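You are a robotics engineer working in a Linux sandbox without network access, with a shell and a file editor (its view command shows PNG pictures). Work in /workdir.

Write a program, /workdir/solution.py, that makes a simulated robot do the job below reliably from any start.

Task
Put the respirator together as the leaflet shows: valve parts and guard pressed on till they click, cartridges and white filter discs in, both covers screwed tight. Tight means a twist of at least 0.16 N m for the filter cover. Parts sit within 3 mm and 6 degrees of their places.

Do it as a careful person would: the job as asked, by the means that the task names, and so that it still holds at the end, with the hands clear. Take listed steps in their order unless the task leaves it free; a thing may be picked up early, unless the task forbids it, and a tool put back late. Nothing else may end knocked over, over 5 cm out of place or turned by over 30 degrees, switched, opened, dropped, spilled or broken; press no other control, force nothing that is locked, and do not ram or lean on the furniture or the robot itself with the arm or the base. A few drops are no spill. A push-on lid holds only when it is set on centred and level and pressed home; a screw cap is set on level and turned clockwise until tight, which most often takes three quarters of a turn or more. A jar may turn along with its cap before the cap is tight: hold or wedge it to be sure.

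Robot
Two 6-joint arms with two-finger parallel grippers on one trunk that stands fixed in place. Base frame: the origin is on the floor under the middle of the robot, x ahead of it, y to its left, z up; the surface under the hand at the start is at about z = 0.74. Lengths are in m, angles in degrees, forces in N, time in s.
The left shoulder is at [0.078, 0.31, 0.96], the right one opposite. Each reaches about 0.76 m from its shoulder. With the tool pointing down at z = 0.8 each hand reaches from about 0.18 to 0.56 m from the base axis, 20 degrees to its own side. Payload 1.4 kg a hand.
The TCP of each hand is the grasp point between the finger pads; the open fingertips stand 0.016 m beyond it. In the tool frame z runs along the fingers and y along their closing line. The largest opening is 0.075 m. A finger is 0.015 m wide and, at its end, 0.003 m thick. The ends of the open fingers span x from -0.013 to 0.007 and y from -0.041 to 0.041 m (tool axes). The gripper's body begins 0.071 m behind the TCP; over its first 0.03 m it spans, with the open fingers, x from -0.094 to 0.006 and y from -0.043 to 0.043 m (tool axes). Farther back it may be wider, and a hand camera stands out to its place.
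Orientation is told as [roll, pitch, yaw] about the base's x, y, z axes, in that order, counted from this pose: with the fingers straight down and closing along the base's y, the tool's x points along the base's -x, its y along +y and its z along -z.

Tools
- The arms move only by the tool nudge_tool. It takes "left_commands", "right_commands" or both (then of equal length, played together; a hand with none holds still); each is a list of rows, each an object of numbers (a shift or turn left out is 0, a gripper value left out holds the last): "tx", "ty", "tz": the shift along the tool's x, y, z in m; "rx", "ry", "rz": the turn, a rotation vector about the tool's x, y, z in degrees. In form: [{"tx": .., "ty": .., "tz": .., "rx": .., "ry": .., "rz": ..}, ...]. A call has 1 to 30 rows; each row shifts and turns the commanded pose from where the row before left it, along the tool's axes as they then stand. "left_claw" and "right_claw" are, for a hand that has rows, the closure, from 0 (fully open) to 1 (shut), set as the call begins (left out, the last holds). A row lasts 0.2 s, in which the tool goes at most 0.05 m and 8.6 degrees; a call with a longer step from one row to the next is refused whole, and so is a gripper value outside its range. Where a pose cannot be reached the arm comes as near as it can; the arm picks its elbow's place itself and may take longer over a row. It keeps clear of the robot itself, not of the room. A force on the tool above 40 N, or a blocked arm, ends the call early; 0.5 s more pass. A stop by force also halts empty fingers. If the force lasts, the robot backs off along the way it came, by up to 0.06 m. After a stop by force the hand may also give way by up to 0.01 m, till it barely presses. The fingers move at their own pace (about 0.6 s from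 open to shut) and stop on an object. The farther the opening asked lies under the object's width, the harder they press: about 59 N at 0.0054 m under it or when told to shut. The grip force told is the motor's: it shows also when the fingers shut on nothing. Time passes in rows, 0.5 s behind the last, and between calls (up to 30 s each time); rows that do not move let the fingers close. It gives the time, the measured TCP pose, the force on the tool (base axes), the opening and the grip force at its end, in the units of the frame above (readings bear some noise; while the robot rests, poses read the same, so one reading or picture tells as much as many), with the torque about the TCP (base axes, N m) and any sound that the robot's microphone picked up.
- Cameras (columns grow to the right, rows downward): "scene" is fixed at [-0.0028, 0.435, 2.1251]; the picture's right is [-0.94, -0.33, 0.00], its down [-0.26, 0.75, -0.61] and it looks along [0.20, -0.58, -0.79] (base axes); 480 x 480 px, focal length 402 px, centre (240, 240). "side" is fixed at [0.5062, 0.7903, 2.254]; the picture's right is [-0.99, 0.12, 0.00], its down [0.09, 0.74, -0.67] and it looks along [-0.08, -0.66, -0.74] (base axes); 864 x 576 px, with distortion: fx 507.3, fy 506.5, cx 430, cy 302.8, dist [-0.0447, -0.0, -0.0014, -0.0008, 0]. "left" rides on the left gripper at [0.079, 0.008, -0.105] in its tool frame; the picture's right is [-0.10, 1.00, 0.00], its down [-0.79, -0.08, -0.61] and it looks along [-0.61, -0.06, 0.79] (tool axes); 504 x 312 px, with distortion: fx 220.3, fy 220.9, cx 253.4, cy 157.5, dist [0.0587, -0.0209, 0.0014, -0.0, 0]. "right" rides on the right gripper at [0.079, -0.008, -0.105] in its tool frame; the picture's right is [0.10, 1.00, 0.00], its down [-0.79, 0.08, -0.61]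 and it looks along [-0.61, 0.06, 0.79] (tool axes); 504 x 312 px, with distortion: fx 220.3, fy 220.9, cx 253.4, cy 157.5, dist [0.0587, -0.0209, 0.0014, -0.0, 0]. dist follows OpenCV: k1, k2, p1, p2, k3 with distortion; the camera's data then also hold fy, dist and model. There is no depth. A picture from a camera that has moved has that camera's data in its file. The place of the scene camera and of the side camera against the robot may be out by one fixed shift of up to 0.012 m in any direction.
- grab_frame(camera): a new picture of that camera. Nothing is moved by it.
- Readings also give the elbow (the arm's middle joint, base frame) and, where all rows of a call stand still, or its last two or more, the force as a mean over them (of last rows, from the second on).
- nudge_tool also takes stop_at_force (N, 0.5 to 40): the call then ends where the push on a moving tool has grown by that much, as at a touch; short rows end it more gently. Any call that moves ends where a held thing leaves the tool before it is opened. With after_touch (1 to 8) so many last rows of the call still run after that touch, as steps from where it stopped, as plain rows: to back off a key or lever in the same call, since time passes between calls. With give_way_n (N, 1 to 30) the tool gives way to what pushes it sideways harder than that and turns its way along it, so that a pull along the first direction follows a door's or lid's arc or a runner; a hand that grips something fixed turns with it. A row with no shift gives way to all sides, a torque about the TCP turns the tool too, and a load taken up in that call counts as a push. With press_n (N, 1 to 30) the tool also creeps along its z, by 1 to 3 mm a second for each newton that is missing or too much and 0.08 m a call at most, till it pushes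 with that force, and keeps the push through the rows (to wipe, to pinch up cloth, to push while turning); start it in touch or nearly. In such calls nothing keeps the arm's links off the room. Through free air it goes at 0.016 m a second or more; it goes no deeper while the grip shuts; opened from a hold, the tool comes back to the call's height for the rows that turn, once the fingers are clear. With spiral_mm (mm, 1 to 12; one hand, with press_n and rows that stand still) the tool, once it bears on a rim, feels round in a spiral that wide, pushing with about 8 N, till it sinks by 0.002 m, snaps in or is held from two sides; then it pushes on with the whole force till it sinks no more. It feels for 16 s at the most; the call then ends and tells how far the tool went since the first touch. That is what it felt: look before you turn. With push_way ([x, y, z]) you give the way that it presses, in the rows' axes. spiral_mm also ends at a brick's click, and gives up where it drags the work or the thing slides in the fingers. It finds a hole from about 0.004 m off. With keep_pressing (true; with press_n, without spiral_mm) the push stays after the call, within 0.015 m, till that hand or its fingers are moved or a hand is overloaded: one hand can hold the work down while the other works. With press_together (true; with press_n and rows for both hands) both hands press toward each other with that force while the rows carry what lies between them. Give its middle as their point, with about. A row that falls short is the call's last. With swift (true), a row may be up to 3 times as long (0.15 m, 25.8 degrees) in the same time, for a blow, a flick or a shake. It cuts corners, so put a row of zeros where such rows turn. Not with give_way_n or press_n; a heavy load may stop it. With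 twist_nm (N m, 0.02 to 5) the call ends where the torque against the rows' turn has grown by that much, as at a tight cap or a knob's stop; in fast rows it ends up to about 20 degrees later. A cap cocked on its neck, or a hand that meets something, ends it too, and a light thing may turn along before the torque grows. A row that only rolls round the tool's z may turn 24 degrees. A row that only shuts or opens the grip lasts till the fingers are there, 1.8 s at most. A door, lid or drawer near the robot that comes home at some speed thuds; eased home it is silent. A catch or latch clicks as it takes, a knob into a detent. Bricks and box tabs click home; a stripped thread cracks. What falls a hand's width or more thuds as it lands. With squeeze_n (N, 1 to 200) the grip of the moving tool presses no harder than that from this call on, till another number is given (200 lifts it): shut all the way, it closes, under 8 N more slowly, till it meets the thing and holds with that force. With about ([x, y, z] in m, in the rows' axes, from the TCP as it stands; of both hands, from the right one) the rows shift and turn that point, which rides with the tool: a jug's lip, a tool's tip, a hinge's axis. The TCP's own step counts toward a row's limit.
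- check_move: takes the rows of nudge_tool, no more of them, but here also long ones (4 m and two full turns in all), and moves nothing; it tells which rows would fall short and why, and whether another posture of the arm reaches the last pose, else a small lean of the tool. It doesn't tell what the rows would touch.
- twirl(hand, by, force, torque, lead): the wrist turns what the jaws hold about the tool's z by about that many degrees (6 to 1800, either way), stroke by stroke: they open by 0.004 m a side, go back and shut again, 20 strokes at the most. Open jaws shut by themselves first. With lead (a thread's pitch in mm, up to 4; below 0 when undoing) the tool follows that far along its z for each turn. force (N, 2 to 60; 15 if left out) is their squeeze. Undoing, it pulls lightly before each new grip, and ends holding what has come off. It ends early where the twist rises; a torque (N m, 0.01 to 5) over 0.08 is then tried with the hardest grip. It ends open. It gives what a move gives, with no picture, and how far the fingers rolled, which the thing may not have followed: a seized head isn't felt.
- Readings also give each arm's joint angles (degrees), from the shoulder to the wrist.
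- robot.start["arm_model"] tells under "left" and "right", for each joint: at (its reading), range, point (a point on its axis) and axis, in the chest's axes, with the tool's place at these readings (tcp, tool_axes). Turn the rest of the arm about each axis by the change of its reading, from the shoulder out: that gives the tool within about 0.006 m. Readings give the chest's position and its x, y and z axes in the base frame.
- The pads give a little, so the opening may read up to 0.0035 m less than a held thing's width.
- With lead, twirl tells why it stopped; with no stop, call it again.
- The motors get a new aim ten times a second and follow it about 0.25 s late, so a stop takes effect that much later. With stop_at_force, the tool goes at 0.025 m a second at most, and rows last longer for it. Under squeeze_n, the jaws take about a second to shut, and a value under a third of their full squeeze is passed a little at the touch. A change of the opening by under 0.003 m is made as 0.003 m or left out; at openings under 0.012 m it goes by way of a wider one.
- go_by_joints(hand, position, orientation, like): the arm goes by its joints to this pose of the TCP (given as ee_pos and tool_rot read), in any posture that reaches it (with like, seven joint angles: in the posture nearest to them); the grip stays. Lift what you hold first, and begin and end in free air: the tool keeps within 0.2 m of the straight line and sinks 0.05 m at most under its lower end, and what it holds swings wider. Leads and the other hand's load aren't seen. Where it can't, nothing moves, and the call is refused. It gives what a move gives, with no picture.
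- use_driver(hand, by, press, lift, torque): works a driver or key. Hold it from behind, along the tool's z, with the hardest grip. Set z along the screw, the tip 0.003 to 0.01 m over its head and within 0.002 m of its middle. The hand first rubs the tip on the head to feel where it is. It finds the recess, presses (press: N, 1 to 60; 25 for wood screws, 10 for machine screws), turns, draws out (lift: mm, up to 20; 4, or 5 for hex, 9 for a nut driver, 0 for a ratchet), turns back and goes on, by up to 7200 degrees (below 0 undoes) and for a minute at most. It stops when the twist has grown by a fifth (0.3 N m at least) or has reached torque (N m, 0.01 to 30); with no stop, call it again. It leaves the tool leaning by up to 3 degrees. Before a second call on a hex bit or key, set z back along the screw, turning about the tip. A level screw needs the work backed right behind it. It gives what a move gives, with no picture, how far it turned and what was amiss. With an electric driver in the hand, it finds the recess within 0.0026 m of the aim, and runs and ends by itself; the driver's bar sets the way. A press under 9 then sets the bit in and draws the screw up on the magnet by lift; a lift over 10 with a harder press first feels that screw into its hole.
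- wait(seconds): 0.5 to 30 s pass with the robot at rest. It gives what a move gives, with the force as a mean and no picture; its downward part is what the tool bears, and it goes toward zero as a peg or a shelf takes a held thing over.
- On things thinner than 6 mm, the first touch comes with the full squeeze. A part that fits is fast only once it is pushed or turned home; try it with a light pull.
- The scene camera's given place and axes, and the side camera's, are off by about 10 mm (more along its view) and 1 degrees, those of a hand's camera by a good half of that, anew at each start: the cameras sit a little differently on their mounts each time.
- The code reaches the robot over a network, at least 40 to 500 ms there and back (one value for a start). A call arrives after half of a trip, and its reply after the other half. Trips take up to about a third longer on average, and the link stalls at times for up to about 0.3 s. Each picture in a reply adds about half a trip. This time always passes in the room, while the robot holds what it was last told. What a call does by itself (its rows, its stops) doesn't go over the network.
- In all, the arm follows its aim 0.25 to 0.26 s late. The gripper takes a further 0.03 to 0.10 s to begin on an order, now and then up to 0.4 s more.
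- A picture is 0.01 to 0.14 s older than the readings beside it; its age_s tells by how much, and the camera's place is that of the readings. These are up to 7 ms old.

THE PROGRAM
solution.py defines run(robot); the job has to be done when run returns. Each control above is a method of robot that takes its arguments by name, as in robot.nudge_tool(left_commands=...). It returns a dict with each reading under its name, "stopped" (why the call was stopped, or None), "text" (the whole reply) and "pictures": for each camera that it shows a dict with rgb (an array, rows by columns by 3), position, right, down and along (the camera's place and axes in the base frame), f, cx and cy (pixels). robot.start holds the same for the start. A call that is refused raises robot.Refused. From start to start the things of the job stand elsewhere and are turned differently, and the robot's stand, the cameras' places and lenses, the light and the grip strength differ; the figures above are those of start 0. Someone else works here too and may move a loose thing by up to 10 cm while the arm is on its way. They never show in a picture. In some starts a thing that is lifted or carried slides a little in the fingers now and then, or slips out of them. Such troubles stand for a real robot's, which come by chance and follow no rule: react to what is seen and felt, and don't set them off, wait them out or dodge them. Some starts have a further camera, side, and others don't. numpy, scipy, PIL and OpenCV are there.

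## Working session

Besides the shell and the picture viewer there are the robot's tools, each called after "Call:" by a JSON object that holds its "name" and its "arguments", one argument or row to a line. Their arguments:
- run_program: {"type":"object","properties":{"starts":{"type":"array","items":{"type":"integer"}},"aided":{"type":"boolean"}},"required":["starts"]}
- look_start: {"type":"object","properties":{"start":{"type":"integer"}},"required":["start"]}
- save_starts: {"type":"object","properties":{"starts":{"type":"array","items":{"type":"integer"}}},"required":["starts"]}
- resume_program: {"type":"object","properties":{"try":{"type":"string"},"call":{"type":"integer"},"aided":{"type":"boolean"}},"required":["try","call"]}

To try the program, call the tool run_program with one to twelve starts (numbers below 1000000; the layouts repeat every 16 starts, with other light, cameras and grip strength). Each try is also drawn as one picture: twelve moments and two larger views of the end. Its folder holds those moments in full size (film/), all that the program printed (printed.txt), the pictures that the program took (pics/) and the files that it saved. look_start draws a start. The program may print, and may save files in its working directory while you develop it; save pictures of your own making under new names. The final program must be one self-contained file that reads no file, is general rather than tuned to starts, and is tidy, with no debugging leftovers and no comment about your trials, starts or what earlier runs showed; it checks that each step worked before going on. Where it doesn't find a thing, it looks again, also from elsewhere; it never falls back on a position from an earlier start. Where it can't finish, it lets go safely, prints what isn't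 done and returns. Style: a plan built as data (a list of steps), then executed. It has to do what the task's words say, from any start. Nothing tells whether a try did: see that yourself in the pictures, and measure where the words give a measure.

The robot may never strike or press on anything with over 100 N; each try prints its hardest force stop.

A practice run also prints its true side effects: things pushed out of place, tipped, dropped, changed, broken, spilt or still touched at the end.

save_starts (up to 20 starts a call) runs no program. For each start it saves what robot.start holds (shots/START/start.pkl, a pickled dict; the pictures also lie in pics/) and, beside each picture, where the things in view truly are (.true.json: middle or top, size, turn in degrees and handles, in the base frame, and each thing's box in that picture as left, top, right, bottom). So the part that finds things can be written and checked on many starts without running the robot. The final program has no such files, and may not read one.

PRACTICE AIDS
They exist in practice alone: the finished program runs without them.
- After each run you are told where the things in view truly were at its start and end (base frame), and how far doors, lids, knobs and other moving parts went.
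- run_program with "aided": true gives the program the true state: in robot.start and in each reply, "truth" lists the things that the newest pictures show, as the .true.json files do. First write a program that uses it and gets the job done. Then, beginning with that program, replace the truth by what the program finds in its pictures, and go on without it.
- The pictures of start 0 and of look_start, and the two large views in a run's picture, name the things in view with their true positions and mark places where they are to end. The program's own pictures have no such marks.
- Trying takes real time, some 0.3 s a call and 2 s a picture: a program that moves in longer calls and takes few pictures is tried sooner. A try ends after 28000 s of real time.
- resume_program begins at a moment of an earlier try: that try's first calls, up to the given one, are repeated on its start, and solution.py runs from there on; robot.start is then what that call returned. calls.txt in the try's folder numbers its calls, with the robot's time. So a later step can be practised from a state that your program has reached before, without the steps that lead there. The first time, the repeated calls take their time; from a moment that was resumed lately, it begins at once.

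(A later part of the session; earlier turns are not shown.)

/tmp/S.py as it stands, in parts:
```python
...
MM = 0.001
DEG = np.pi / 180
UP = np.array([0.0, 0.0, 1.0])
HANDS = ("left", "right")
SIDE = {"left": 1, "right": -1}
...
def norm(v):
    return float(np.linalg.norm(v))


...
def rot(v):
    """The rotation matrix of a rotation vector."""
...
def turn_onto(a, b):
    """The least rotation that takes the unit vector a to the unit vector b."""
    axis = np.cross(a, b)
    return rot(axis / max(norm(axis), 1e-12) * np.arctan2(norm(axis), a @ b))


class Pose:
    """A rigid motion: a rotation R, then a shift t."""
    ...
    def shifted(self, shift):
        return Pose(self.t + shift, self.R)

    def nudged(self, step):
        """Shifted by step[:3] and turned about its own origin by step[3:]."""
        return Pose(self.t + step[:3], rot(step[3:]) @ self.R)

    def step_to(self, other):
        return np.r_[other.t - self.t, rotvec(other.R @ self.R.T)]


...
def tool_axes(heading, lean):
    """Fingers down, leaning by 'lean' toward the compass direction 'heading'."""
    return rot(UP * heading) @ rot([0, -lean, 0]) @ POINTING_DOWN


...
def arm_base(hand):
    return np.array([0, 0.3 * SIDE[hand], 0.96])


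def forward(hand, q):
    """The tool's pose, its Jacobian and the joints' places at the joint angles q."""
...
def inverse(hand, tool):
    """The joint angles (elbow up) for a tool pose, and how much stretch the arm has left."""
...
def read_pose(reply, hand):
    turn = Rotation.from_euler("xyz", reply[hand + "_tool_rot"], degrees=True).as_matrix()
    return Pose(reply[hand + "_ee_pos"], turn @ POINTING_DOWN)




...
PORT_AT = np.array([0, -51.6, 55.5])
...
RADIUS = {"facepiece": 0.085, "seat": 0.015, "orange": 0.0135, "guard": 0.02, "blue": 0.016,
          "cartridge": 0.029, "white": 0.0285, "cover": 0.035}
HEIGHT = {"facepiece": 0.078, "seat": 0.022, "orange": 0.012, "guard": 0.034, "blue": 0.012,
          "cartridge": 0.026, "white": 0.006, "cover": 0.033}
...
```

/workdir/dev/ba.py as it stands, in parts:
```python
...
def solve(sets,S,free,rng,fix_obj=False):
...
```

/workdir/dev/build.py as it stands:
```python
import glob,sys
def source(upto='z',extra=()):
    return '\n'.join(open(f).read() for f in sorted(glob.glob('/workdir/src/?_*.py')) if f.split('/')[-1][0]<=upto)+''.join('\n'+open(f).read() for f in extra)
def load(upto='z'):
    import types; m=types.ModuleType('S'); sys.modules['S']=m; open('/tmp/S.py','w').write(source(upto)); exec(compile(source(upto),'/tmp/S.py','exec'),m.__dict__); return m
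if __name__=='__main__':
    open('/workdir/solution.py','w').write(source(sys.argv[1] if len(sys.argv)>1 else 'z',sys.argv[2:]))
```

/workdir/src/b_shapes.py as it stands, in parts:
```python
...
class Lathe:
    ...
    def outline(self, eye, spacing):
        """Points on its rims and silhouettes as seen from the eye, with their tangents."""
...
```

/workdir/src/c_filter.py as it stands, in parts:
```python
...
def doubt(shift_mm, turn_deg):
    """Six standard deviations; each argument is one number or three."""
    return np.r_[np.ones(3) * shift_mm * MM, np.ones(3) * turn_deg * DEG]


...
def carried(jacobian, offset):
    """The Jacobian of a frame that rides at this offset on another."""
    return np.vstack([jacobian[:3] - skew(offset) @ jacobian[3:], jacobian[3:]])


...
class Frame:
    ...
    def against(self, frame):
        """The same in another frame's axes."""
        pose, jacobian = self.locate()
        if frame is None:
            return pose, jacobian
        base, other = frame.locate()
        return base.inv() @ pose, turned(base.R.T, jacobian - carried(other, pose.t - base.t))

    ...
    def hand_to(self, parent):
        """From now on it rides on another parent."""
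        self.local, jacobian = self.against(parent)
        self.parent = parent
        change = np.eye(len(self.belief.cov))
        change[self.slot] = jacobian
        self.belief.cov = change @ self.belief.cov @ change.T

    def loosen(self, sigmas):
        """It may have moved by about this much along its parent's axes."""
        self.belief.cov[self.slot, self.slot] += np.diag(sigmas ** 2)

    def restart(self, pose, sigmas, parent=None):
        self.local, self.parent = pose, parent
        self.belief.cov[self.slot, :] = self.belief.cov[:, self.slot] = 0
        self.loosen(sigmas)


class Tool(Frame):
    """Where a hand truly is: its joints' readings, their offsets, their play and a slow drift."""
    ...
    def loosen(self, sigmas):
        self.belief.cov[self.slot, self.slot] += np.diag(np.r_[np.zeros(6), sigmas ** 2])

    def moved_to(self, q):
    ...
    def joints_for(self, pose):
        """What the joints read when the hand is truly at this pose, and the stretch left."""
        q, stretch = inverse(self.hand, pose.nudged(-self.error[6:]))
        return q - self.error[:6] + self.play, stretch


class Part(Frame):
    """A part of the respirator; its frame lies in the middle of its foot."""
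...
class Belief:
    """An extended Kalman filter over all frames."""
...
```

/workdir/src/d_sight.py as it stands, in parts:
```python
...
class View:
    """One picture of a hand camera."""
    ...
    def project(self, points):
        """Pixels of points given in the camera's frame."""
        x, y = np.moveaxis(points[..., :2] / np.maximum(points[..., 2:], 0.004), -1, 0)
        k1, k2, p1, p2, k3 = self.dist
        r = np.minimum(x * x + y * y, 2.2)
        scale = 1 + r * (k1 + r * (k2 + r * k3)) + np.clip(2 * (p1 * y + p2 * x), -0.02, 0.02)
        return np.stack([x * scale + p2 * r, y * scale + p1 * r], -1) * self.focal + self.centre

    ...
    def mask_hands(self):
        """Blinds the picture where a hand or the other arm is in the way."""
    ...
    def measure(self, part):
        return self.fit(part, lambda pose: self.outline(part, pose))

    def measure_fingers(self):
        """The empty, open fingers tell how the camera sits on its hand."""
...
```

```bash
cd /workdir && python3 - <<'E'
import pickle,numpy as np
np.set_printoptions(precision=2,suppress=True,linewidth=200)
for s in (1,4):
    L=pickle.load(open(f'runs/011_start{s}/x.pkl','rb'))
    q0=L[1][2]
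    for i,(tag,h,c,q,f,t,_) in enumerate(L[1:]):
        if tag=='go': q0=c
        if tag=='sweep' and (i>33 or s==4): continue
        print(tag,np.degrees(c-q0)[0].round(2),np.degrees(q-q0) if tag=='sweep' else '',np.degrees(q-c),f if tag!='sweep' else '')
E
```

```text
go 0.0  [-0.45 -0.31  0.76 -0.38 -0.45  0.15] [-4.7, -2.6, 0.2]
sweep 0.25 [-0.01  0.15  0.55 -0.11 -0.18  0.19] [-0.26 -0.1   0.3  -0.36 -0.43 -0.06] 
sweep 0.5 [ 0.31  0.17  0.55 -0.    0.15  0.31] [-0.19 -0.33  0.05 -0.5  -0.35 -0.19] 
sweep 0.75 [0.53 0.27 0.55 0.2  0.23 0.34] [-0.22 -0.48 -0.2  -0.55 -0.52 -0.41] 
sweep 1.0 [0.8  0.35 1.16 0.54 0.56 0.72] [-0.2  -0.65  0.16 -0.46 -0.44 -0.28] 
sweep 1.25 [1.   0.51 1.12 0.84 0.66 0.82] [-0.25 -0.74 -0.13 -0.41 -0.59 -0.43] 
sweep 1.5 [1.33 0.79 1.24 1.1  1.13 1.26] [-0.17 -0.71 -0.26 -0.4  -0.37 -0.24] 
sweep 1.75 [1.49 0.94 1.74 1.26 1.34 1.24] [-0.26 -0.81 -0.01 -0.49 -0.41 -0.51] 
sweep 2.0 [1.64 1.36 2.07 1.66 1.54 1.71] [-0.36 -0.64  0.07 -0.34 -0.46 -0.29] 
sweep 1.75 [1.62 1.41 2.07 1.71 1.53 1.7 ] [-0.13 -0.34  0.32 -0.04 -0.22 -0.05] 
sweep 1.5 [1.49 1.41 1.89 1.56 1.45 1.66] [-0.01 -0.09  0.39  0.06 -0.05  0.16] 
sweep 1.25 [1.35 1.38 1.84 1.54 1.4  1.42] [0.1  0.13 0.59 0.29 0.15 0.17] 
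sweep 1.0 [1.22 1.45 1.16 1.42 1.16 1.37] [0.22 0.45 0.16 0.42 0.16 0.37] 
sweep 0.75 [0.93 1.33 1.3  1.09 1.07 1.27] [0.18 0.58 0.55 0.34 0.32 0.52] 
sweep 0.5 [0.62 1.3  1.22 0.76 0.8  0.58] [0.12 0.8  0.72 0.26 0.3  0.08] 
sweep 0.25 [0.62 1.41 0.33 0.74 0.8  0.65] [0.37 1.16 0.08 0.49 0.55 0.4 ] 
sweep 0.0 [0.2  0.95 0.23 0.24 0.23 0.14] [0.2  0.95 0.23 0.24 0.23 0.14] 
sweep -0.25 [ 0.08  0.61  0.25 -0.13  0.3   0.19] [0.33 0.86 0.5  0.12 0.55 0.44] 
sweep -0.5 [-0.41  0.58 -0.4  -0.   -0.35 -0.38] [0.09 1.08 0.1  0.5  0.15 0.12] 
sweep -0.75 [-0.54  0.25 -0.46 -0.22 -0.42 -0.43] [0.21 1.   0.29 0.53 0.33 0.32] 
sweep -1.0 [-0.82 -0.06 -0.6  -0.48 -0.71 -0.79] [0.18 0.94 0.4  0.52 0.29 0.21] 
sweep -1.25 [-0.9  -0.02 -1.74 -0.5  -0.84 -0.81] [ 0.35  1.23 -0.49  0.75  0.41  0.44] 
sweep -1.5 [-1.23 -0.43 -1.72 -0.93 -1.29 -1.31] [ 0.27  1.07 -0.22  0.57  0.21  0.19] 
sweep -1.75 [-1.32 -0.59 -1.75 -1.14 -1.23 -1.22] [ 0.43  1.16 -0.    0.61  0.52  0.53] 
sweep -2.0 [-1.81 -0.62 -2.3  -1.17 -1.68 -1.86] [ 0.19  1.38 -0.3   0.83  0.32  0.14] 
sweep -1.75 [-1.7  -0.7  -2.28 -1.29 -1.57 -1.86] [ 0.05  1.05 -0.53  0.46  0.18 -0.11] 
sweep -1.5 [-1.65 -0.72 -2.01 -1.35 -1.55 -1.81] [-0.15  0.78 -0.51  0.15 -0.05 -0.31] 
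sweep -1.25 [-1.48 -0.74 -1.33 -1.22 -1.58 -1.55] [-0.23  0.51 -0.08  0.03 -0.33 -0.3 ] 
sweep -1.0 [-1.16 -0.7  -1.35 -1.03 -1.34 -1.43] [-0.16  0.3  -0.35 -0.03 -0.34 -0.43] 
sweep -0.75 [-0.99 -0.71 -0.97 -0.7  -1.24 -1.08] [-0.24  0.04 -0.22  0.05 -0.49 -0.33] 
sweep -0.5 [-0.66 -0.69 -0.47 -0.8  -0.88 -0.85] [-0.16 -0.19  0.03 -0.3  -0.38 -0.35] 
sweep -0.25 [-0.46 -0.69 -0.36 -0.61 -0.81 -0.38] [-0.21 -0.44 -0.11 -0.36 -0.56 -0.13] 
sweep -0.0 [-0.22 -0.68 -0.12 -0.56 -0.68 -0.25] [-0.22 -0.68 -0.12 -0.56 -0.68 -0.25] 
dither1 0.29  [-0.03 -0.07  0.44 -0.06  0.03  0.17] [-2.3, -1.7, -0.7]
dither1 0.76  [ 0.14  0.11 -0.04 -0.07  0.05  0.13] [-0.6, 0.4, 0.1]
dither1 0.41  [ 0.01  0.07 -0.05  0.28 -0.05 -0.07] [1.9, 0.6, -0.3]
dither1 -0.06  [-0.22  0.12  0.2  -0.01  0.11  0.09] [3.4, 2.4, 0.1]
dither1 0.12  [ 0.13  0.53 -0.54  0.31  0.09  0.31] [-0.4, -0.7, 0.7]
dither1 -0.14  [-0.02  0.31 -0.3  -0.03 -0.14 -0.11] [-1.5, -0.7, -0.8]
dither2 0.09  [-0.15 -0.08 -0.45  0.82 -0.14 -0.04] [-1.2, 0.2, -0.8]
dither2 0.67  [-0.08  0.18 -0.56  0.26 -0.15 -0.18] [2.4, 1.6, 0.5]
dither2 -0.17  [-0.    0.1  -0.09  0.29  0.08  0.01] [-1.0, -0.9, -0.4]
dither2 0.21  [ 0.09  0.02 -0.32  0.52  0.15  0.18] [-4.7, -2.4, -0.7]
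dither2 -1.05  [ 0.08  0.39  0.06  0.44 -0.03  0.1 ] [-1.6, -1.2, -0.9]
dither2 -0.23  [-0.01  0.66 -0.56  0.5   0.02  0.2 ] [1.5, 1.1, 0.2]
go 0.0  [ 0.44  0.64 -0.5   0.46  0.39  0.53] [4.1, 0.5, -0.2]
dither1 -1.25  [ 0.03 -0.09 -0.05  0.64  0.02  0.03] [-0.3, -0.1, 0.2]
dither1 -0.92  [ 0.08 -0.01 -0.18  0.59  0.02  0.07] [-2.7, 0.2, 0.6]
dither1 -0.71  [ 0.04  0.14 -0.12  0.37  0.09 -0.06] [0.1, 0.3, 0.4]
dither1 0.03  [ 0.07  0.35 -0.36  0.31 -0.09  0.07] [-0.3, 0.5, 0.1]
dither1 0.67  [ 0.07  0.17 -0.24  0.37  0.14  0.26] [-1.6, -0.8, -1.3]
dither1 0.56  [ 0.13  0.08 -0.04  0.26  0.02  0.13] [1.8, 1.2, -0.2]
dither2 -0.8  [-0.08 -0.65  0.3   0.45 -0.03 -0.18] [-2.6, 0.0, 0.0]
dither2 -0.94  [ 0.07  0.06 -0.42  0.67 -0.07  0.17] [-3.5, 0.7, -0.2]
dither2 0.21  [ 0.01  0.61 -0.45  0.24 -0.13 -0.18] [2.7, 0.3, -1.2]
dither2 0.15  [ 0.22  0.25 -0.21  0.36  0.05  0.32] [-0.1, -0.1, -0.2]
dither2 0.57  [ 0.06  0.36 -0.21  0.25  0.04  0.25] [-0.3, 0.7, -1.0]
dither2 0.92  [ 0.02  0.1  -0.09  0.19 -0.    0.02] [0.2, 0.4, -0.2]
go 0.0  [ 0.08 -0.14 -0.25  0.9   0.09  0.37] [-4.8, -2.2, -0.6]
dither1 0.29  [-0.1  -0.33  0.23  0.18 -0.24 -0.09] [-0.4, -0.4, -0.3]
dither1 0.76  [-0.09 -0.09 -0.37  0.44 -0.17 -0.18] [2.2, 0.0, 1.0]
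dither1 0.41  [-0.03 -0.18  0.45 -0.08 -0.16 -0.12] [1.4, 0.1, 0.5]
dither1 -0.06  [-0.   -0.33  0.34 -0.2   0.08 -0.1 ] [1.2, 0.9, 0.9]
dither1 0.12  [ 0.06 -0.06  0.25  0.31  0.05 -0.02] [-2.5, -0.8, -1.1]
dither1 -0.14  [-0.17 -0.22 -0.4   0.32 -0.   -0.07] [-3.2, -2.1, -1.3]
dither2 0.09  [-0.1   0.33  0.64  0.03 -0.11 -0.07] [-0.3, 0.2, -1.2]
dither2 0.67  [ 0.05 -0.33  0.15  0.18  0.05  0.14] [0.4, 0.1, 1.2]
dither2 -0.17  [ 0.02 -0.33  0.3   0.14  0.16 -0.08] [-3.2, -2.5, -1.6]
dither2 0.21  [ 0.04  0.03  0.87 -0.29  0.1   0.15] [0.3, -0.6, -0.3]
dither2 -1.05  [-0.14 -0.21  0.02  0.29 -0.02 -0.03] [-2.0, -1.3, 0.0]
dither2 -0.23  [ 0.02  0.12 -0.24  0.32  0.06 -0.07] [-2.3, -0.8, 0.1]
go 0.0  [-0.13  0.41  0.08  0.11  0.5  -0.03] [3.7, 1.8, 0.0]
dither1 -1.25  [ 0.05 -0.12 -0.17  0.09  0.12  0.15] [-1.6, 0.2, 0.1]
dither1 -0.92  [-0.01  0.28 -0.33  0.15  0.1  -0.02] [0.6, 0.3, -0.2]
dither1 -0.71  [-0.17  0.51 -0.29  0.18 -0.12 -0.17] [-0.6, 0.1, -0.8]
dither1 0.03  [0.11 0.1  0.06 0.14 0.   0.01] [-2.3, -0.1, -0.3]
dither1 0.67  [-0.19 -0.21  0.    0.51 -0.05 -0.29] [-0.5, 0.7, -0.5]
dither1 0.56  [-0.13 -0.13  0.25  0.19 -0.13 -0.13] [-1.3, 0.7, 0.9]
dither2 -0.8  [0.14 0.12 0.02 0.16 0.04 0.24] [-1.1, -1.1, -0.9]
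dither2 -0.94  [0.26 0.39 0.04 0.18 0.15 0.26] [-1.3, -0.6, -1.7]
dither2 0.21  [ 0.02  0.07 -0.27  0.51  0.09 -0.08] [1.7, 0.1, 0.3]
dither2 0.15  [ 0.    0.06 -0.09  0.13 -0.1   0.  ] [-2.0, 1.0, 0.2]
dither2 0.57  [-0.09 -0.14 -0.09  0.33 -0.05 -0.29] [-2.1, -0.5, 0.8]
dither2 0.92  [ 0.08 -0.21 -0.15  0.16 -0.08  0.08] [-1.6, 1.1, 0.2]
```

```bash
cd /workdir && cat > src/f_move.py <<'E'

# ---------------------------------------------------------------- moving

ROW_KEYS = ("tx", "ty", "tz", "rx", "ry", "rz")
JOINT_LAG = np.array([0.22, 0.7, 0.2, 0.38, 0.35, 0.28]) * DEG   # how far a joint trails its command
JOINT_SAG = np.array([0, 0.1, 0, 0.15, 0, 0]) * DEG
FULL_OPENING = 0.075


class Trouble(Exception):
    """A step did not work out."""


class Arm:
    """Drives one arm. Poses given to it are true ones; 'command' is in terms of the readings."""

    def __init__(self, cell, hand):
        self.cell, self.hand = cell, hand
        self.command = read_pose(cell.reply, hand)
        self.tool = Tool(cell.belief, hand, inverse(hand, self.command)[0])
        self.held = None

    def reading(self, name):
        return self.cell.reply[f"{self.hand}_{name}"]

    def send(self, commands=(), still=1, opening=None, pace=1.0, **options):
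        """Runs the command through these poses; returns why the robot stopped, if it did."""
        rows = []
        for goal in commands:
            move = self.command.step_to(goal)
            count = int(np.ceil(max(norm(move[:3]) / 0.04 / pace, norm(move[3:]) / (7.5 * DEG) / pace, 1)))
            for _ in range(count):
                row = np.r_[move[:3] @ self.command.R, move[3:] @ self.command.R / DEG] / count
                rows.append(dict(zip(ROW_KEYS, row.tolist())))
                self.command = self.command.nudged(move / count)
        rows += [{}] * still
        if opening is not None:
            options[self.hand + "_claw"] = float(np.clip(1 - opening / FULL_OPENING, 0, 1))
        for first in range(0, len(rows), 30):
            reply = self.cell.call("nudge_tool", **{self.hand + "_commands": rows[first:first + 30]}, **options)
            why = reply["stopped"] or next((key for key in reply if "out of reach" in key), None)
            if why or "press_n" in options:
                self.command = read_pose(reply, self.hand)
            if why:
                return why
        return None

    def aim(self, q, before):
        """The command under which the joints, coming from 'before', come to rest at q."""
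        return forward(self.hand, q - JOINT_SAG + JOINT_LAG * np.clip((q - before) / (0.4 * DEG), -1, 1))[0]

    def line(self, pose, **options):
        """Straight to a pose."""
        return self.send([self.aim(self.tool.joints_for(pose)[0], self.tool.q)], **options)

    def swing(self, pose, **options):
        """To a pose with all joints turning evenly."""
        start, goal = self.tool.q, self.tool.joints_for(pose)[0]
        count = int(np.abs(goal - start).max() / (6 * DEG)) + 1
        path = [forward(self.hand, start + (goal - start) * i / count)[0] for i in range(1, count)]
        return self.send(path + [self.aim(goal, start)], **options)

    def miss(self, pose, point):
        """By how much a point of the hand is off the place that it has at the given pose."""
        return pose(point) - self.tool.pose(point)

    def trim(self, pose, point, way, within=0.5 * MM):
        """Brings a point of the hand onto the line along 'way' through its place at the pose.
        Only the two wrist joints move, as they stick the least."""
        across = np.linalg.svd([way])[2][1:]
        command = self.tool.q - JOINT_SAG
        last = np.zeros(2)
        for _ in range(8):
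            miss = across @ self.miss(pose, point)
            if norm(miss) < within:
                break
            now, jacobian, _ = forward(self.hand, self.tool.q)
            turn = np.linalg.solve(across @ carried(jacobian, now.R @ point)[:3, 3:5], miss)
            for i, j in enumerate((3, 4)):
                if abs(turn[i]) > 0.06 * DEG:
                    if np.sign(turn[i]) != last[i]:
                        command[j] = self.tool.q[j] - JOINT_SAG[j] + np.sign(turn[i]) * JOINT_LAG[j] * 0.85
                    command[j] += turn[i]
                    last[i] = np.sign(turn[i])
            self.send([forward(self.hand, command)[0]])
        return norm(across @ self.miss(pose, point))


class Cell:
    """The robot with its two arms and what it knows."""

    def __init__(self, robot):
        self.robot, self.reply = robot, robot.start
        self.belief = Belief()
        self.arms = {hand: Arm(self, hand) for hand in HANDS}

    def call(self, name, **arguments):
        self.reply = getattr(self.robot, name)(**arguments)
        for hand, arm in self.arms.items():
            arm.tool.moved_to(inverse(hand, read_pose(self.reply, hand))[0])
            arm.tool.opening = arm.reading("gripper_width")
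        return self.reply

    def view(self, arm):
        picture = self.robot.grab_frame(camera=arm.hand)["pictures"][arm.hand]
        view = View(arm.tool, picture, [each.tool for each in self.arms.values()])
        view.mask_hands()
        return view
E
cat > dev/hooks.py <<'E'
import pickle,os
np.set_printoptions(precision=1,suppress=True,linewidth=220)
KIND={'respirator facepiece':'facepiece','valve seat':'seat','orange valve disc':'orange','valve guard':'guard','blue valve disc':'blue','filter cartridge':'cartridge','white filter disc':'white','filter cover':'cover'}
LOG=open('log.txt','w')
def note(*a): print(*a,file=LOG,flush=True)
class Spy:
    def __init__(s,robot): s.robot=robot; s.start=robot.start; s.Refused=robot.Refused; s.n=0; s.truth={}; s.seen=[]; s.log=[('start',{},robot.start)]; s.eat(robot.start)
    def eat(s,r):
        if r.get('truth'): s.seen=r['truth']
    def __getattr__(s,name):
        f=getattr(s.robot,name)
        def g(**kw):
            r=f(**kw); s.n+=1; s.eat(r); s.log.append((name,kw,r))
            extra={k:v for k,v in r.items() if k not in('pictures','truth','text','time','chest position','chest axes') and not k.startswith(('left_','right_')) and 'joints allow' not in k and v is not None}
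            if extra: note('   #%d'%s.n,name,extra)
            return r
        return g
    def save(s): pickle.dump(s.log,open('log.pkl','wb'))
def overlay(v,name,sc=2):
    im=cv2.resize(np.clip(255*(v.rgb/255)**0.75*(1-0.15*v.blind[...,None]),0,255).astype(np.uint8),None,fx=sc,fy=sc,interpolation=cv2.INTER_CUBIC)
    for p in v.belief.parts:
        pose=p.against(v.camera)[0]; X,n,s=v.outline(p,pose)
        if len(X):
            for u in v.project(pose(X)): cv2.circle(im,tuple(np.round((u+.5)*sc-.5).astype(int)),0,(255,0,0),-1)
    cv2.imwrite(name+'.jpg',im[::-1,::-1,::-1])
def truth_of(cell,part):
    c=[t for t in cell.robot.seen if KIND.get(t['name'])==part.kind]
    return min(c,key=lambda t:norm(t['centre']-part.middle)) if c else None
E
cat > dev/xlib.py <<'E'
TIP=np.array([-1,0,10])*MM
def look(cell,arm,first=(),last=(),tag=None,skip=()):
    v=cell.view(arm); out=[]
    parts=[p for p in sorted(cell.belief.parts,key=lambda p:-RADIUS[p.kind]) if p not in first and p not in last and p not in skip]
    for p in list(first)+parts+list(last):
        sh=v.measure(p)
        if sh is not None: out.append('%s:%d'%(p.kind[:3],100*sh))
    note('  look #%d'%cell.robot.n,arm.hand,tag or '',' '.join(out))
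    if tag: overlay(v,'v%03d_%s'%(cell.robot.n,tag))
    return v
def begin(robot):
    cell=Cell(Spy(robot)); B=cell.belief
    for h,a in cell.arms.items(): a.swing(Pose([0.24,0.42*SIDE[h],0.98],tool_axes(0,0)))
    T={}
    for c in ('scene',)+HANDS:
        for t in cell.robot.grab_frame(camera=c)['truth']: T[tuple(t['centre'])]=t
    for t in T.values():
        if t['name'] in KIND:
            k=KIND[t['name']]; c=np.array(t['centre'])-[0,0,HEIGHT[k]/2]
            Part(B,k,Pose(c,rot(UP*t['yaw']*DEG)),doubt(3,(12,12,1)) if t['tilt'] else doubt((1,1,0.5),(0.3,0.3,1)))
    for h,a in cell.arms.items():
        s=SIDE[h]
        for x,y,z,lean,yaw in ((.24,.2,.94,0,-15),(.3,.3,.94,0,15),(.4,.25,.93,5,-10),(.42,.1,.93,10,-25),(.3,.08,.94,0,-10)):
            a.swing(Pose([x,s*y,z],tool_axes(s*yaw*DEG,lean*DEG)))
            v=cell.view(a); v.measure_fingers()
            for p in sorted(B.parts,key=lambda p:-RADIUS[p.kind]): v.measure(p)
        a.swing(Pose([0.24,0.42*s,0.98],tool_axes(0,0)))
    return cell
def near(cell,kind,hand):
    return min((p for p in cell.belief.parts if p.kind==kind and p.parent is None),key=lambda p:norm(p.pose.t-arm_base(hand)))
def azimuth(arm,p): d=p-arm_base(arm.hand)-[0.06,0,0]; return np.arctan2(d[1],d[0])
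def upright(pose): return Pose(pose.t,turn_onto(UP,pose.R[:,2]))
def state(cell,arm,part,tag):
    t=truth_of(cell,part); f=[p for p in cell.belief.parts if p.kind=='facepiece'][0]; tf=truth_of(cell,f)
    rel=part.against(f)[0]; s='%s est-in-face %s tilt %.1f'%(tag,rel.t*1000,np.degrees(np.arccos(min(1,rel.R[2,2]))))
    if t and tf:
        d=rot(-UP*tf['yaw']*DEG)@(np.array(t['centre'])-tf['centre'])+[0,0,0.039-HEIGHT[part.kind]/2]
        s+=' | true %s tilt %s yaw %s foot %s face %s %s tilt %s'%(d*1000,t['tilt'],t['yaw'],t['foot_top_z'],tf['centre'],tf['yaw'],tf['tilt'])
    note('#%d'%cell.robot.n,s,'F',arm.reading('ft_force'),'w',arm.reading('gripper_width'),arm.reading('grip_force'))
def pick(cell,arm,part,lean,low,width,gap,squeeze=200,heading=None):
    lean*=DEG
    def goal(up=0):
        R=tool_axes(azimuth(arm,part.pose.t) if heading is None else heading*DEG,lean)
        depth=0.005*np.sin(lean)+0.015*np.cos(lean)-(R@TIP)@-UP
        return upright(part.pose)@Pose(UP*(low*MM+depth+up)-R@TIP,R)
    p=arm.tool.pose
    if p.t[2]<0.89: arm.line(Pose([*p.t[:2],0.9],p.R))
    g=goal(); arm.swing(Pose([*g.t[:2],0.9],g.R),opening=(width+2*gap)*MM); look(cell,arm,last=[part])
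    top=HEIGHT[part.kind]-low*MM; way=part.pose.R[:,2]
    arm.line(goal(top+0.02)); look(cell,arm,last=[part])
    arm.line(goal(top+0.004),pace=0.3); look(cell,arm,last=[part])
    note('  trim',arm.trim(goal(),TIP,way)*1000,arm.miss(goal(),TIP)*1000)
    for i in range(4):
        arm.line(goal(),pace=0.2); note('  down',arm.miss(goal(),TIP)*1000,arm.reading('ft_force'))
        if abs(arm.miss(goal(),TIP)@way)<0.0012: break
    note('  trim',arm.trim(goal(),TIP,way,0.001)*1000,arm.miss(goal(),TIP)*1000)
    look(cell,arm,last=[part],tag='pre_'+part.kind); note('  at',arm.miss(goal(),TIP)*1000)
    arm.send(still=7,opening=0,squeeze_n=squeeze); state(cell,arm,part,'closed')
    part.hand_to(arm.tool); part.loosen(doubt((1,2,1),2)); arm.held=part
    look(cell,arm,last=[part]); note('  in hand',part.local.t*1000,part.local.R[:,2]*57.3)
    p=arm.tool.pose; arm.line(Pose([*p.t[:2],0.9],p.R)); part.loosen(doubt(0.5,1))
    look(cell,arm,last=[part],tag='held_'+part.kind); note('  in hand',part.local.t*1000,part.local.R[:,2]*57.3); state(cell,arm,part,'lifted')
def over(cell,arm,at,z,heading=None):
    """tool pose that puts the held part's foot at face-frame point at[:2], z (mm)"""
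    f=[p for p in cell.belief.parts if p.kind=='facepiece'][0]; part=arm.held
    c=f.pose(np.r_[at[:2],z]*MM); axis=part.local.R[:,2]
    R=tool_axes(azimuth(arm,c) if heading is None else heading*DEG,np.arctan2(-axis[0],-axis[2])); R=turn_onto(R@axis,UP)@R
    return Pose(c-R@part.local.t,R)
def bring(cell,arm,at,z,heading=None):
    part=arm.held; f=[p for p in cell.belief.parts if p.kind=='facepiece'][0]
    g=over(cell,arm,at,z,heading); arm.swing(Pose([*g.t[:2],0.91],g.R)); look(cell,arm,last=[part,f])
    arm.line(over(cell,arm,at,z+15,heading)); look(cell,arm,last=[part,f])
    arm.line(over(cell,arm,at,z,heading),pace=0.2); look(cell,arm,last=[part,f])
    for i in range(2):
        note('  trim',arm.trim(over(cell,arm,at,z,heading),part.local.t,UP)*1000); look(cell,arm,last=[part,f],tag='over_'+part.kind if i else None); state(cell,arm,part,'over')
def lower(cell,arm,n,step=2,fmax=25,tag=None):
    part=arm.held; f=[p for p in cell.belief.parts if p.kind=='facepiece'][0]; f0=arm.reading('ft_force')[2]
    for i in range(n):
        why=arm.send([arm.command.shifted(-UP*step*MM)]); f.loosen(doubt((1,1,0.2),(0.3,0.3,1))); part.loosen(doubt(0.5,1))
        look(cell,arm,last=[part,f],tag=tag if i==n-1 else None); state(cell,arm,part,'lower lag %.1f'%((read_pose(cell.reply,arm.hand).t-arm.command.t)[2]*1000))
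        if why or arm.reading('ft_force')[2]-f0>fmax: break
def release(cell,arm,opening):
    part=arm.held; f=[p for p in cell.belief.parts if p.kind=='facepiece'][0]
    arm.send([forward(arm.hand,arm.tool.q)[0]],still=3); part.hand_to(f); part.loosen(doubt(2,3)); arm.held=None
    arm.send(still=4,opening=opening*MM); f.loosen(doubt((1,1,0.2),(0.3,0.3,1))); look(cell,arm,last=[f,part]); state(cell,arm,part,'opened')
    p=arm.tool.pose; arm.line(Pose([*p.t[:2],0.9],p.R),pace=0.4); look(cell,arm,last=[f,part],tag='done_'+part.kind); state(cell,arm,part,'left')
E
cat > dev/x2.py <<'E'
def run(robot):
    cell=begin(robot); a=cell.arms['right']
    try:
        p=near(cell,'seat','right'); pick(cell,a,p,12,7,30,8)
        bring(cell,a,PORT_AT,58); lower(cell,a,20,2,30,'in'); release(cell,a,42)
    finally: cell.robot.save()
E
python3 dev/build.py f dev/hooks.py dev/xlib.py dev/x2.py
```

```text
(no output)
```

Call:
{"name": "run_program", "arguments": {
  "starts": [1],
  "aided": true
}}

```text
start 1: the program ran to its end; ended at 158 s after 104 calls; force stops 0; side effects: mask face is still touched; picture: runs/012_start1/film.png
truly, at the start (base frame, m): respirator facepiece middle [0.472, -0.148, 0.787], turned -88.0 degrees; filter cartridge middle [0.262, -0.056, 0.759], turned 175.0 degrees; white filter disc middle [0.364, 0.114, 0.758], turned -88.0 degrees; filter cartridge middle [0.265, -0.252, 0.759], turned 141.0 degrees; white filter disc middle [0.383, -0.416, 0.758], turned -88.0 degrees; valve seat middle [0.337, -0.051, 0.76], turned -16.0 degrees; orange valve disc middle [0.323, -0.153, 0.754], turned -88.0 degrees; valve guard middle [0.346, -0.217, 0.765], turned 89.0 degrees; blue valve disc middle [0.574, -0.023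, 0.752], turned 136.0 degrees; filter cover middle [0.5, 0.193, 0.763], turned 21.0 degrees; blue valve disc middle [0.277, -0.356, 0.753], turned -142.0 degrees; filter cover middle [0.592, -0.428, 0.763], turned -96.0 degrees; respirator board middle [0.423, -0.15, 0.748], turned -88.0 degrees; respirator leaflet middle [0.707, -0.15, 0.873], turned -90.0 degrees
truly, at the end (base frame, m): respirator facepiece middle [0.467, -0.154, 0.866], turned -91.0 degrees; filter cartridge middle [0.261, -0.056, 0.759], turned 175.0 degrees; white filter disc middle [0.364, 0.114, 0.758], turned -88.0 degrees; filter cartridge middle [0.265, -0.252, 0.759], turned 141.0 degrees; white filter disc middle [0.383, -0.416, 0.758], turned -88.0 degrees; valve seat middle [0.403, -0.017, 0.759], turned -2.0 degrees; orange valve disc middle [0.323, -0.153, 0.754], turned -88.0 degrees; valve guard middle [0.346, -0.217, 0.765], turned 89.0 degrees; blue valve disc middle [0.574, -0.023, 0.752], turned 136.0 degrees; filter cover middle [0.5, 0.193, 0.763], turned 21.0 degrees; blue valve disc middle [0.277, -0.356, 0.753], turned -142.0 degrees; filter cover middle [0.593, -0.428, 0.763], turned -96.0 degrees; respirator board middle [0.423, -0.15, 0.748], turned -88.0 degrees; respirator leaflet middle [0.707, -0.15, 0.873], turned -90.0 degrees
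```

```bash
cd /workdir/runs/012_start1 && cut -c1-230 log.txt | head -90; ls
```

```text
   #3 grab_frame {'taken': ''}
   #4 grab_frame {'taken': ''}
   #5 grab_frame {'taken': ''}
   #7 grab_frame {'taken': ''}
   #9 grab_frame {'taken': ''}
   #11 grab_frame {'taken': ''}
   #13 grab_frame {'taken': ''}
   #15 grab_frame {'taken': ''}
   #18 grab_frame {'taken': ''}
   #20 grab_frame {'taken': ''}
   #22 grab_frame {'taken': ''}
   #24 grab_frame {'taken': ''}
   #26 grab_frame {'taken': ''}
   #29 grab_frame {'taken': ''}
  look #29 right  fac:85 cov:75 car:93 whi:100 blu:100 sea:93
   #31 grab_frame {'taken': ''}
  look #31 right  car:91 whi:100 sea:4
   #33 grab_frame {'taken': ''}
  look #33 right  car:91 whi:87 sea:5
  trim 0.3576932936646716 [ -2.8   3.3 -17.5]
  down [-2.5  0.5 -1.2] [-0.5, -1.3, 1.4]
  down [-1.2 -1.5 -1.5] [-0.1, 0.1, 0.0]
  down [-1.3 -1.6 -1.2] [-0.4, 0.4, 1.1]
  trim 0.14533852640786116 [-0.3  0.2 -1.3]
   #43 grab_frame {'taken': ''}
  look #43 right pre_seat car:82 whi:94 ora:100 sea:12
  at [-0.8  0.8 -1.2]
#44 closed est-in-face [-101.8 -131.6    2.4] tilt 13.4 | true [-133.4  -65.4   -0. ] tilt 0 yaw -2.0 foot [0.748, 0.77] face [0.472, -0.148, 0.787] -88.0 tilt 0 F [-3.0, -0.9, 0.6] w 0.0 35.5
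   #45 grab_frame {'taken': ''}
  look #45 right  car:84 whi:94 ora:100 sea:11
  in hand [ 0.3  1.7 25.1] [-11.1  -0.6 -56.2]
   #47 grab_frame {'taken': ''}
  look #47 right held_seat fac:86 car:93 whi:100 blu:91 sea:11
  in hand [ 0.4  1.7 25. ] [-11.1  -0.6 -56.2]
#47 lifted est-in-face [ -99.  -135.6  125. ] tilt 13.5 | true [-133.4  -65.4   -0. ] tilt 0 yaw -2.0 foot [0.748, 0.77] face [0.472, -0.148, 0.787] -88.0 tilt 0 F [0.2, -1.4, -3.3] w 0.0 34.8
   #49 grab_frame {'taken': ''}
  look #49 right  cov:75 whi:100 blu:92 sea:16 fac:81
   #51 grab_frame {'taken': ''}
  look #51 right  cov:75 whi:96 sea:22 fac:86
   #53 grab_frame {'taken': ''}
  look #53 right  cov:75 whi:100 sea:28 fac:85
  trim 0.22938901776013892
   #58 grab_frame {'taken': ''}
  look #58 right  cov:77 whi:100 sea:11 fac:84
#58 over est-in-face [  0.2 -52.   60.6] tilt 1.1 | true [-133.4  -65.4   -0. ] tilt 0 yaw -2.0 foot [0.748, 0.77] face [0.472, -0.148, 0.787] -88.0 tilt 0 F [3.1, 0.5, 0.0] w 0.0 35.2
  trim 0.39658372619313104
   #59 grab_frame {'taken': ''}
  look #59 right over_seat cov:77 whi:95 sea:23 fac:81
#59 over est-in-face [  0.2 -52.   60.5] tilt 1.1 | true [-133.4  -65.4   -0. ] tilt 0 yaw -2.0 foot [0.748, 0.77] face [0.472, -0.148, 0.787] -88.0 tilt 0 F [3.1, 0.5, 0.0] w 0.0 35.2
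   #61 grab_frame {'taken': ''}
  look #61 right  cov:75 whi:100 sea:18 fac:89
#61 lower lag -0.9 est-in-face [  0.4 -52.7  59.5] tilt 0.9 | true [-133.4  -65.4   -0. ] tilt 0 yaw -2.0 foot [0.748, 0.77] face [0.472, -0.148, 0.787] -88.0 tilt 0 F [1.2, 0.3, 0.3] w 0.0 35.0
   #63 grab_frame {'taken': ''}
  look #63 right  cov:77 whi:100 sea:32 fac:88
#63 lower lag 1.2 est-in-face [  0.1 -51.9  59.5] tilt 1.1 | true [-133.4  -65.4   -0. ] tilt 0 yaw -2.0 foot [0.748, 0.77] face [0.472, -0.148, 0.787] -88.0 tilt 0 F [0.7, 0.8, 0.8] w 0.0 34.5
   #65 grab_frame {'taken': ''}
  look #65 right  cov:73 whi:100 sea:31 fac:87
#65 lower lag 3.0 est-in-face [ -0.4 -50.7  59.3] tilt 1.3 | true [-133.4  -65.4   -0. ] tilt 0 yaw -2.0 foot [0.748, 0.77] face [0.472, -0.148, 0.787] -88.0 tilt 0 F [-2.3, -1.3, 1.0] w 0.0 35.1
   #67 grab_frame {'taken': ''}
  look #67 right  cov:79 whi:100 sea:21 fac:88
#67 lower lag 2.3 est-in-face [  0.2 -51.6  56.8] tilt 0.9 | true [-133.4  -65.4   -0. ] tilt 0 yaw -2.0 foot [0.748, 0.77] face [0.472, -0.148, 0.787] -88.0 tilt 0 F [-3.1, -1.1, 1.0] w 0.0 34.8
   #69 grab_frame {'taken': ''}
  look #69 right  cov:77 whi:95 sea:36 fac:84
#69 lower lag 3.2 est-in-face [ -0.  -51.   55.7] tilt 1.1 | true [-133.4  -65.4   -0. ] tilt 0 yaw -2.0 foot [0.748, 0.77] face [0.472, -0.148, 0.787] -88.0 tilt 0 F [-2.6, -0.9, 0.1] w 0.0 35.2
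   #71 grab_frame {'taken': ''}
  look #71 right  cov:76 whi:90 sea:27 fac:89
#71 lower lag 4.9 est-in-face [ -0.8 -48.9  55.3] tilt 1.4 | true [-133.4  -65.4   -0. ] tilt 0 yaw -2.0 foot [0.748, 0.77] face [0.472, -0.148, 0.787] -88.0 tilt 0 F [-0.2, -0.8, 1.5] w 0.0 35.0
   #73 grab_frame {'taken': ''}
  look #73 right  cov:77 whi:100 sea:33 fac:87
#73 lower lag 5.4 est-in-face [ -0.7 -49.   54. ] tilt 1.5 | true [-133.4  -65.4   -0. ] tilt 0 yaw -2.0 foot [0.748, 0.77] face [0.472, -0.148, 0.787] -88.0 tilt 0 F [0.0, 1.2, 2.4] w 0.0 35.0
   #75 grab_frame {'taken': ''}
  look #75 right  cov:78 whi:95 sea:37 fac:88
#75 lower lag 5.2 est-in-face [ -0.9 -48.2  51.7] tilt 1.5 | true [-133.4  -65.4   -0. ] tilt 0 yaw -2.0 foot [0.748, 0.77] face [0.472, -0.148, 0.787] -88.0 tilt 0 F [-0.1, -0.6, 2.1] w 0.0 34.5
   #77 grab_frame {'taken': ''}
  look #77 right  cov:78 whi:95 sea:18 fac:84
#77 lower lag 6.0 est-in-face [ -1.1 -47.6  50.5] tilt 1.6 | true [-133.4  -65.4   -0. ] tilt 0 yaw -2.0 foot [0.748, 0.77] face [0.472, -0.148, 0.787] -88.0 tilt 0 F [0.3, -0.2, 1.8] w 0.0 35.1
   #79 grab_frame {'taken': ''}
  look #79 right  cov:78 whi:94 sea:37 fac:82
#79 lower lag 5.5 est-in-face [ -1.2 -47.4  47.7] tilt 1.7 | true [-133.4  -65.4   -0. ] tilt 0 yaw -2.0 foot [0.748, 0.77] face [0.472, -0.148, 0.787] -88.0 tilt 0 F [-0.2, -0.1, 1.6] w 0.0 34.9
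   #81 grab_frame {'taken': ''}
  look #81 right  cov:75 whi:94 sea:26 fac:83
#81 lower lag 4.8 est-in-face [ -1.  -47.8  45.1] tilt 1.6 | true [-133.4  -65.4   -0. ] tilt 0 yaw -2.0 foot [0.748, 0.77] face [0.472, -0.148, 0.787] -88.0 tilt 0 F [0.1, -0.4, 1.2] w 0.0 35.1
   #83 grab_frame {'taken': ''}
  look #83 right  cov:79 whi:94 sea:34 fac:83
#83 lower lag 5.8 est-in-face [ -1.2 -47.4  43.9] tilt 1.6 | true [-133.4  -65.4   -0. ] tilt 0 yaw -2.0 foot [0.748, 0.77] face [0.472, -0.148, 0.787] -88.0 tilt 0 F [0.2, 0.3, 1.8] w 0.0 35.7
   #85 grab_frame {'taken': ''}
  look #85 right  cov:78 whi:94 sea:34 fac:81
#85 lower lag 5.9 est-in-face [ -0.7 -48.2  42.1] tilt 1.6 | true [-133.4  -65.4   -0. ] tilt 0 yaw -2.0 foot [0.748, 0.77] face [0.472, -0.148, 0.787] -88.0 tilt 0 F [0.9, 0.6, 2.2] w 0.0 35.0
   #87 grab_frame {'taken': ''}
  look #87 right  cov:79 whi:94 fac:84
calls.txt
film
film.png
log.pkl
log.txt
pics
printed.txt
solution.py
v043_pre_seat.jpg
v047_held_seat.jpg
v059_over_seat.jpg
v099_in.jpg
v104_done_seat.jpg
```

View /workdir/runs/012_start1/film.png

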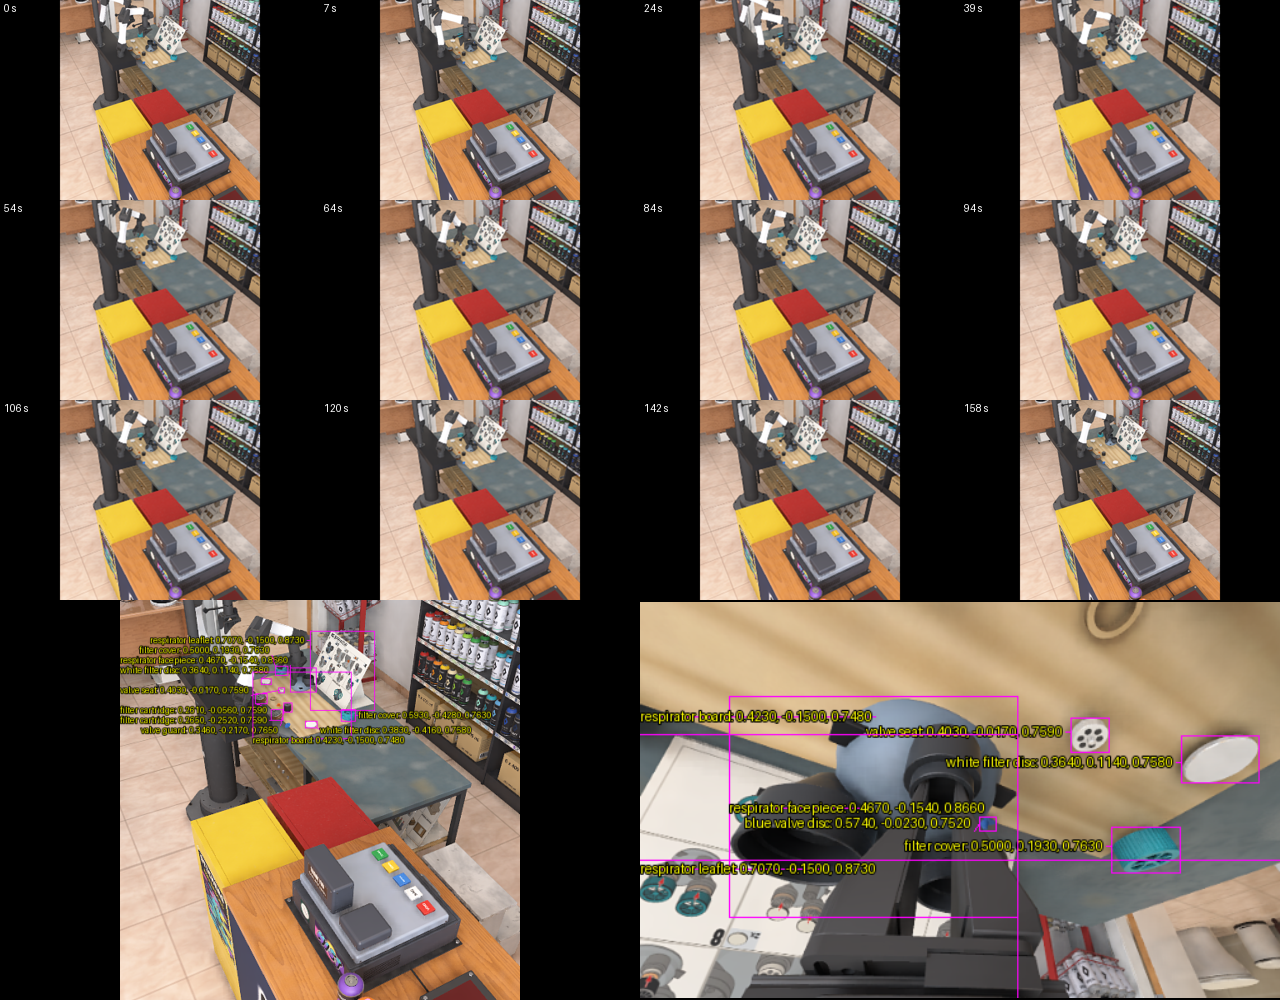

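```bash
cd /workdir && python3 - <<'E'
s=open('dev/xlib.py').read()
s=s.replace("""        if sh is not None: out.append('%s:%d'%(p.kind[:3],100*sh))
""","""        if sh is not None: out.append('%s:%d'%(p.kind[:3],100*sh))
        t=truth_of(cell,p)
        if t and p.parent is None and norm(t['centre']-p.middle)>0.012:
            p.restart(Pose(np.array(t['centre'])-[0,0,HEIGHT[p.kind]/2],rot(UP*t['yaw']*DEG)),doubt(3,(12,12,1)) if t['tilt'] else doubt((2,2,0.5),(0.3,0.3,1))); out.append('RESEED %s'%v.measure(p)); cell.moved=True
""")
s=s.replace("note('  look #%d'%cell.robot.n,arm.hand,tag or '',' '.join(out))","note('  look #%d'%cell.robot.n,tag or '',' '.join(out[-2:] if 'RESEED' not in str(out) else out))")
s=s.replace("""    arm.line(goal(top+0.02)); look(cell,arm,last=[part])
    arm.line(goal(top+0.004),pace=0.3); look(cell,arm,last=[part])
""","""    cell.moved=False; arm.line(goal(top+0.02)); look(cell,arm,last=[part])
    if not cell.moved: arm.line(goal(top+0.004),pace=0.3); look(cell,arm,last=[part])
    if cell.moved: return pick(cell,arm,part,lean/DEG,low,width,gap,squeeze,heading)
""")
s=s.replace("""    part.hand_to(arm.tool)""","""    assert arm.reading('gripper_width')>0.005
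    part.hand_to(arm.tool)""")
s=s.replace("look(cell,arm,last=[part,f],tag=tag if i==n-1 else None); state(","look(cell,arm,last=[part,f],tag=tag if i==n-1 else None,quiet=True); state(").replace("tag=None,skip=()):","tag=None,skip=(),quiet=False):").replace("    note('  look #","    if not quiet: note('  look #")
s=s.replace("s+=' | true %s tilt %s yaw %s foot %s face %s %s tilt %s'%(d*1000,t['tilt'],t['yaw'],t['foot_top_z'],tf['centre'],tf['yaw'],tf['tilt'])","s+=' | true %s t%s y%s face %s %d t%s'%(d*1000,t['tilt'],t['yaw'],np.array(tf['centre'])*1000,tf['yaw'],tf['tilt'])").replace("est-in-face","est")
open('dev/xlib.py','w').write(s)
s=open('dev/hooks.py').read()
s=s.replace("'time','chest","'taken','time','chest")
open('dev/hooks.py','w').write(s)
E
python3 dev/build.py f dev/hooks.py dev/xlib.py dev/x2.py
```

```text
(no output)
```

Call:
{"name": "run_program", "arguments": {
  "starts": [1],
  "aided": true
}}

```text
start 1: the program ran to its end; ended at 159 s after 109 calls; force stops 0; side effects: none; picture: runs/013_start1/film.png
truly, at the start (base frame, m): respirator facepiece middle [0.472, -0.148, 0.787], turned -88.0 degrees; filter cartridge middle [0.262, -0.056, 0.759], turned 175.0 degrees; white filter disc middle [0.364, 0.114, 0.758], turned -88.0 degrees; filter cartridge middle [0.265, -0.252, 0.759], turned 141.0 degrees; white filter disc middle [0.383, -0.416, 0.758], turned -88.0 degrees; valve seat middle [0.337, -0.051, 0.76], turned -16.0 degrees; orange valve disc middle [0.323, -0.153, 0.754], turned -88.0 degrees; valve guard middle [0.346, -0.217, 0.765], turned 89.0 degrees; blue valve disc middle [0.574, -0.023, 0.752], turned 136.0 degrees; filter cover middle [0.5, 0.193, 0.763], turned 21.0 degrees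; blue valve disc middle [0.277, -0.356, 0.753], turned -142.0 degrees; filter cover middle [0.592, -0.428, 0.763], turned -96.0 degrees; respirator board middle [0.423, -0.15, 0.748], turned -88.0 degrees; respirator leaflet middle [0.707, -0.15, 0.873], turned -90.0 degrees
truly, at the end (base frame, m): respirator facepiece middle [0.474, -0.147, 0.787], turned -89.0 degrees; filter cartridge middle [0.261, -0.056, 0.759], turned 175.0 degrees; white filter disc middle [0.364, 0.114, 0.758], turned -88.0 degrees; filter cartridge middle [0.265, -0.252, 0.759], turned 141.0 degrees; white filter disc middle [0.383, -0.416, 0.758], turned -88.0 degrees; valve seat middle [0.444, -0.135, 0.811], turned -53.0 degrees; orange valve disc middle [0.323, -0.153, 0.754], turned -88.0 degrees; valve guard middle [0.346, -0.217, 0.765], turned 89.0 degrees; blue valve disc middle [0.575, -0.023, 0.752], turned 135.0 degrees; filter cover middle [0.5, 0.193, 0.763], turned 21.0 degrees; blue valve disc middle [0.277, -0.356, 0.753], turned -142.0 degrees; filter cover middle [0.593, -0.428, 0.763], turned -96.0 degrees; respirator board middle [0.423, -0.149, 0.748], turned -88.0 degrees; respirator leaflet middle [0.707, -0.15, 0.873], turned -90.0 degrees
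```

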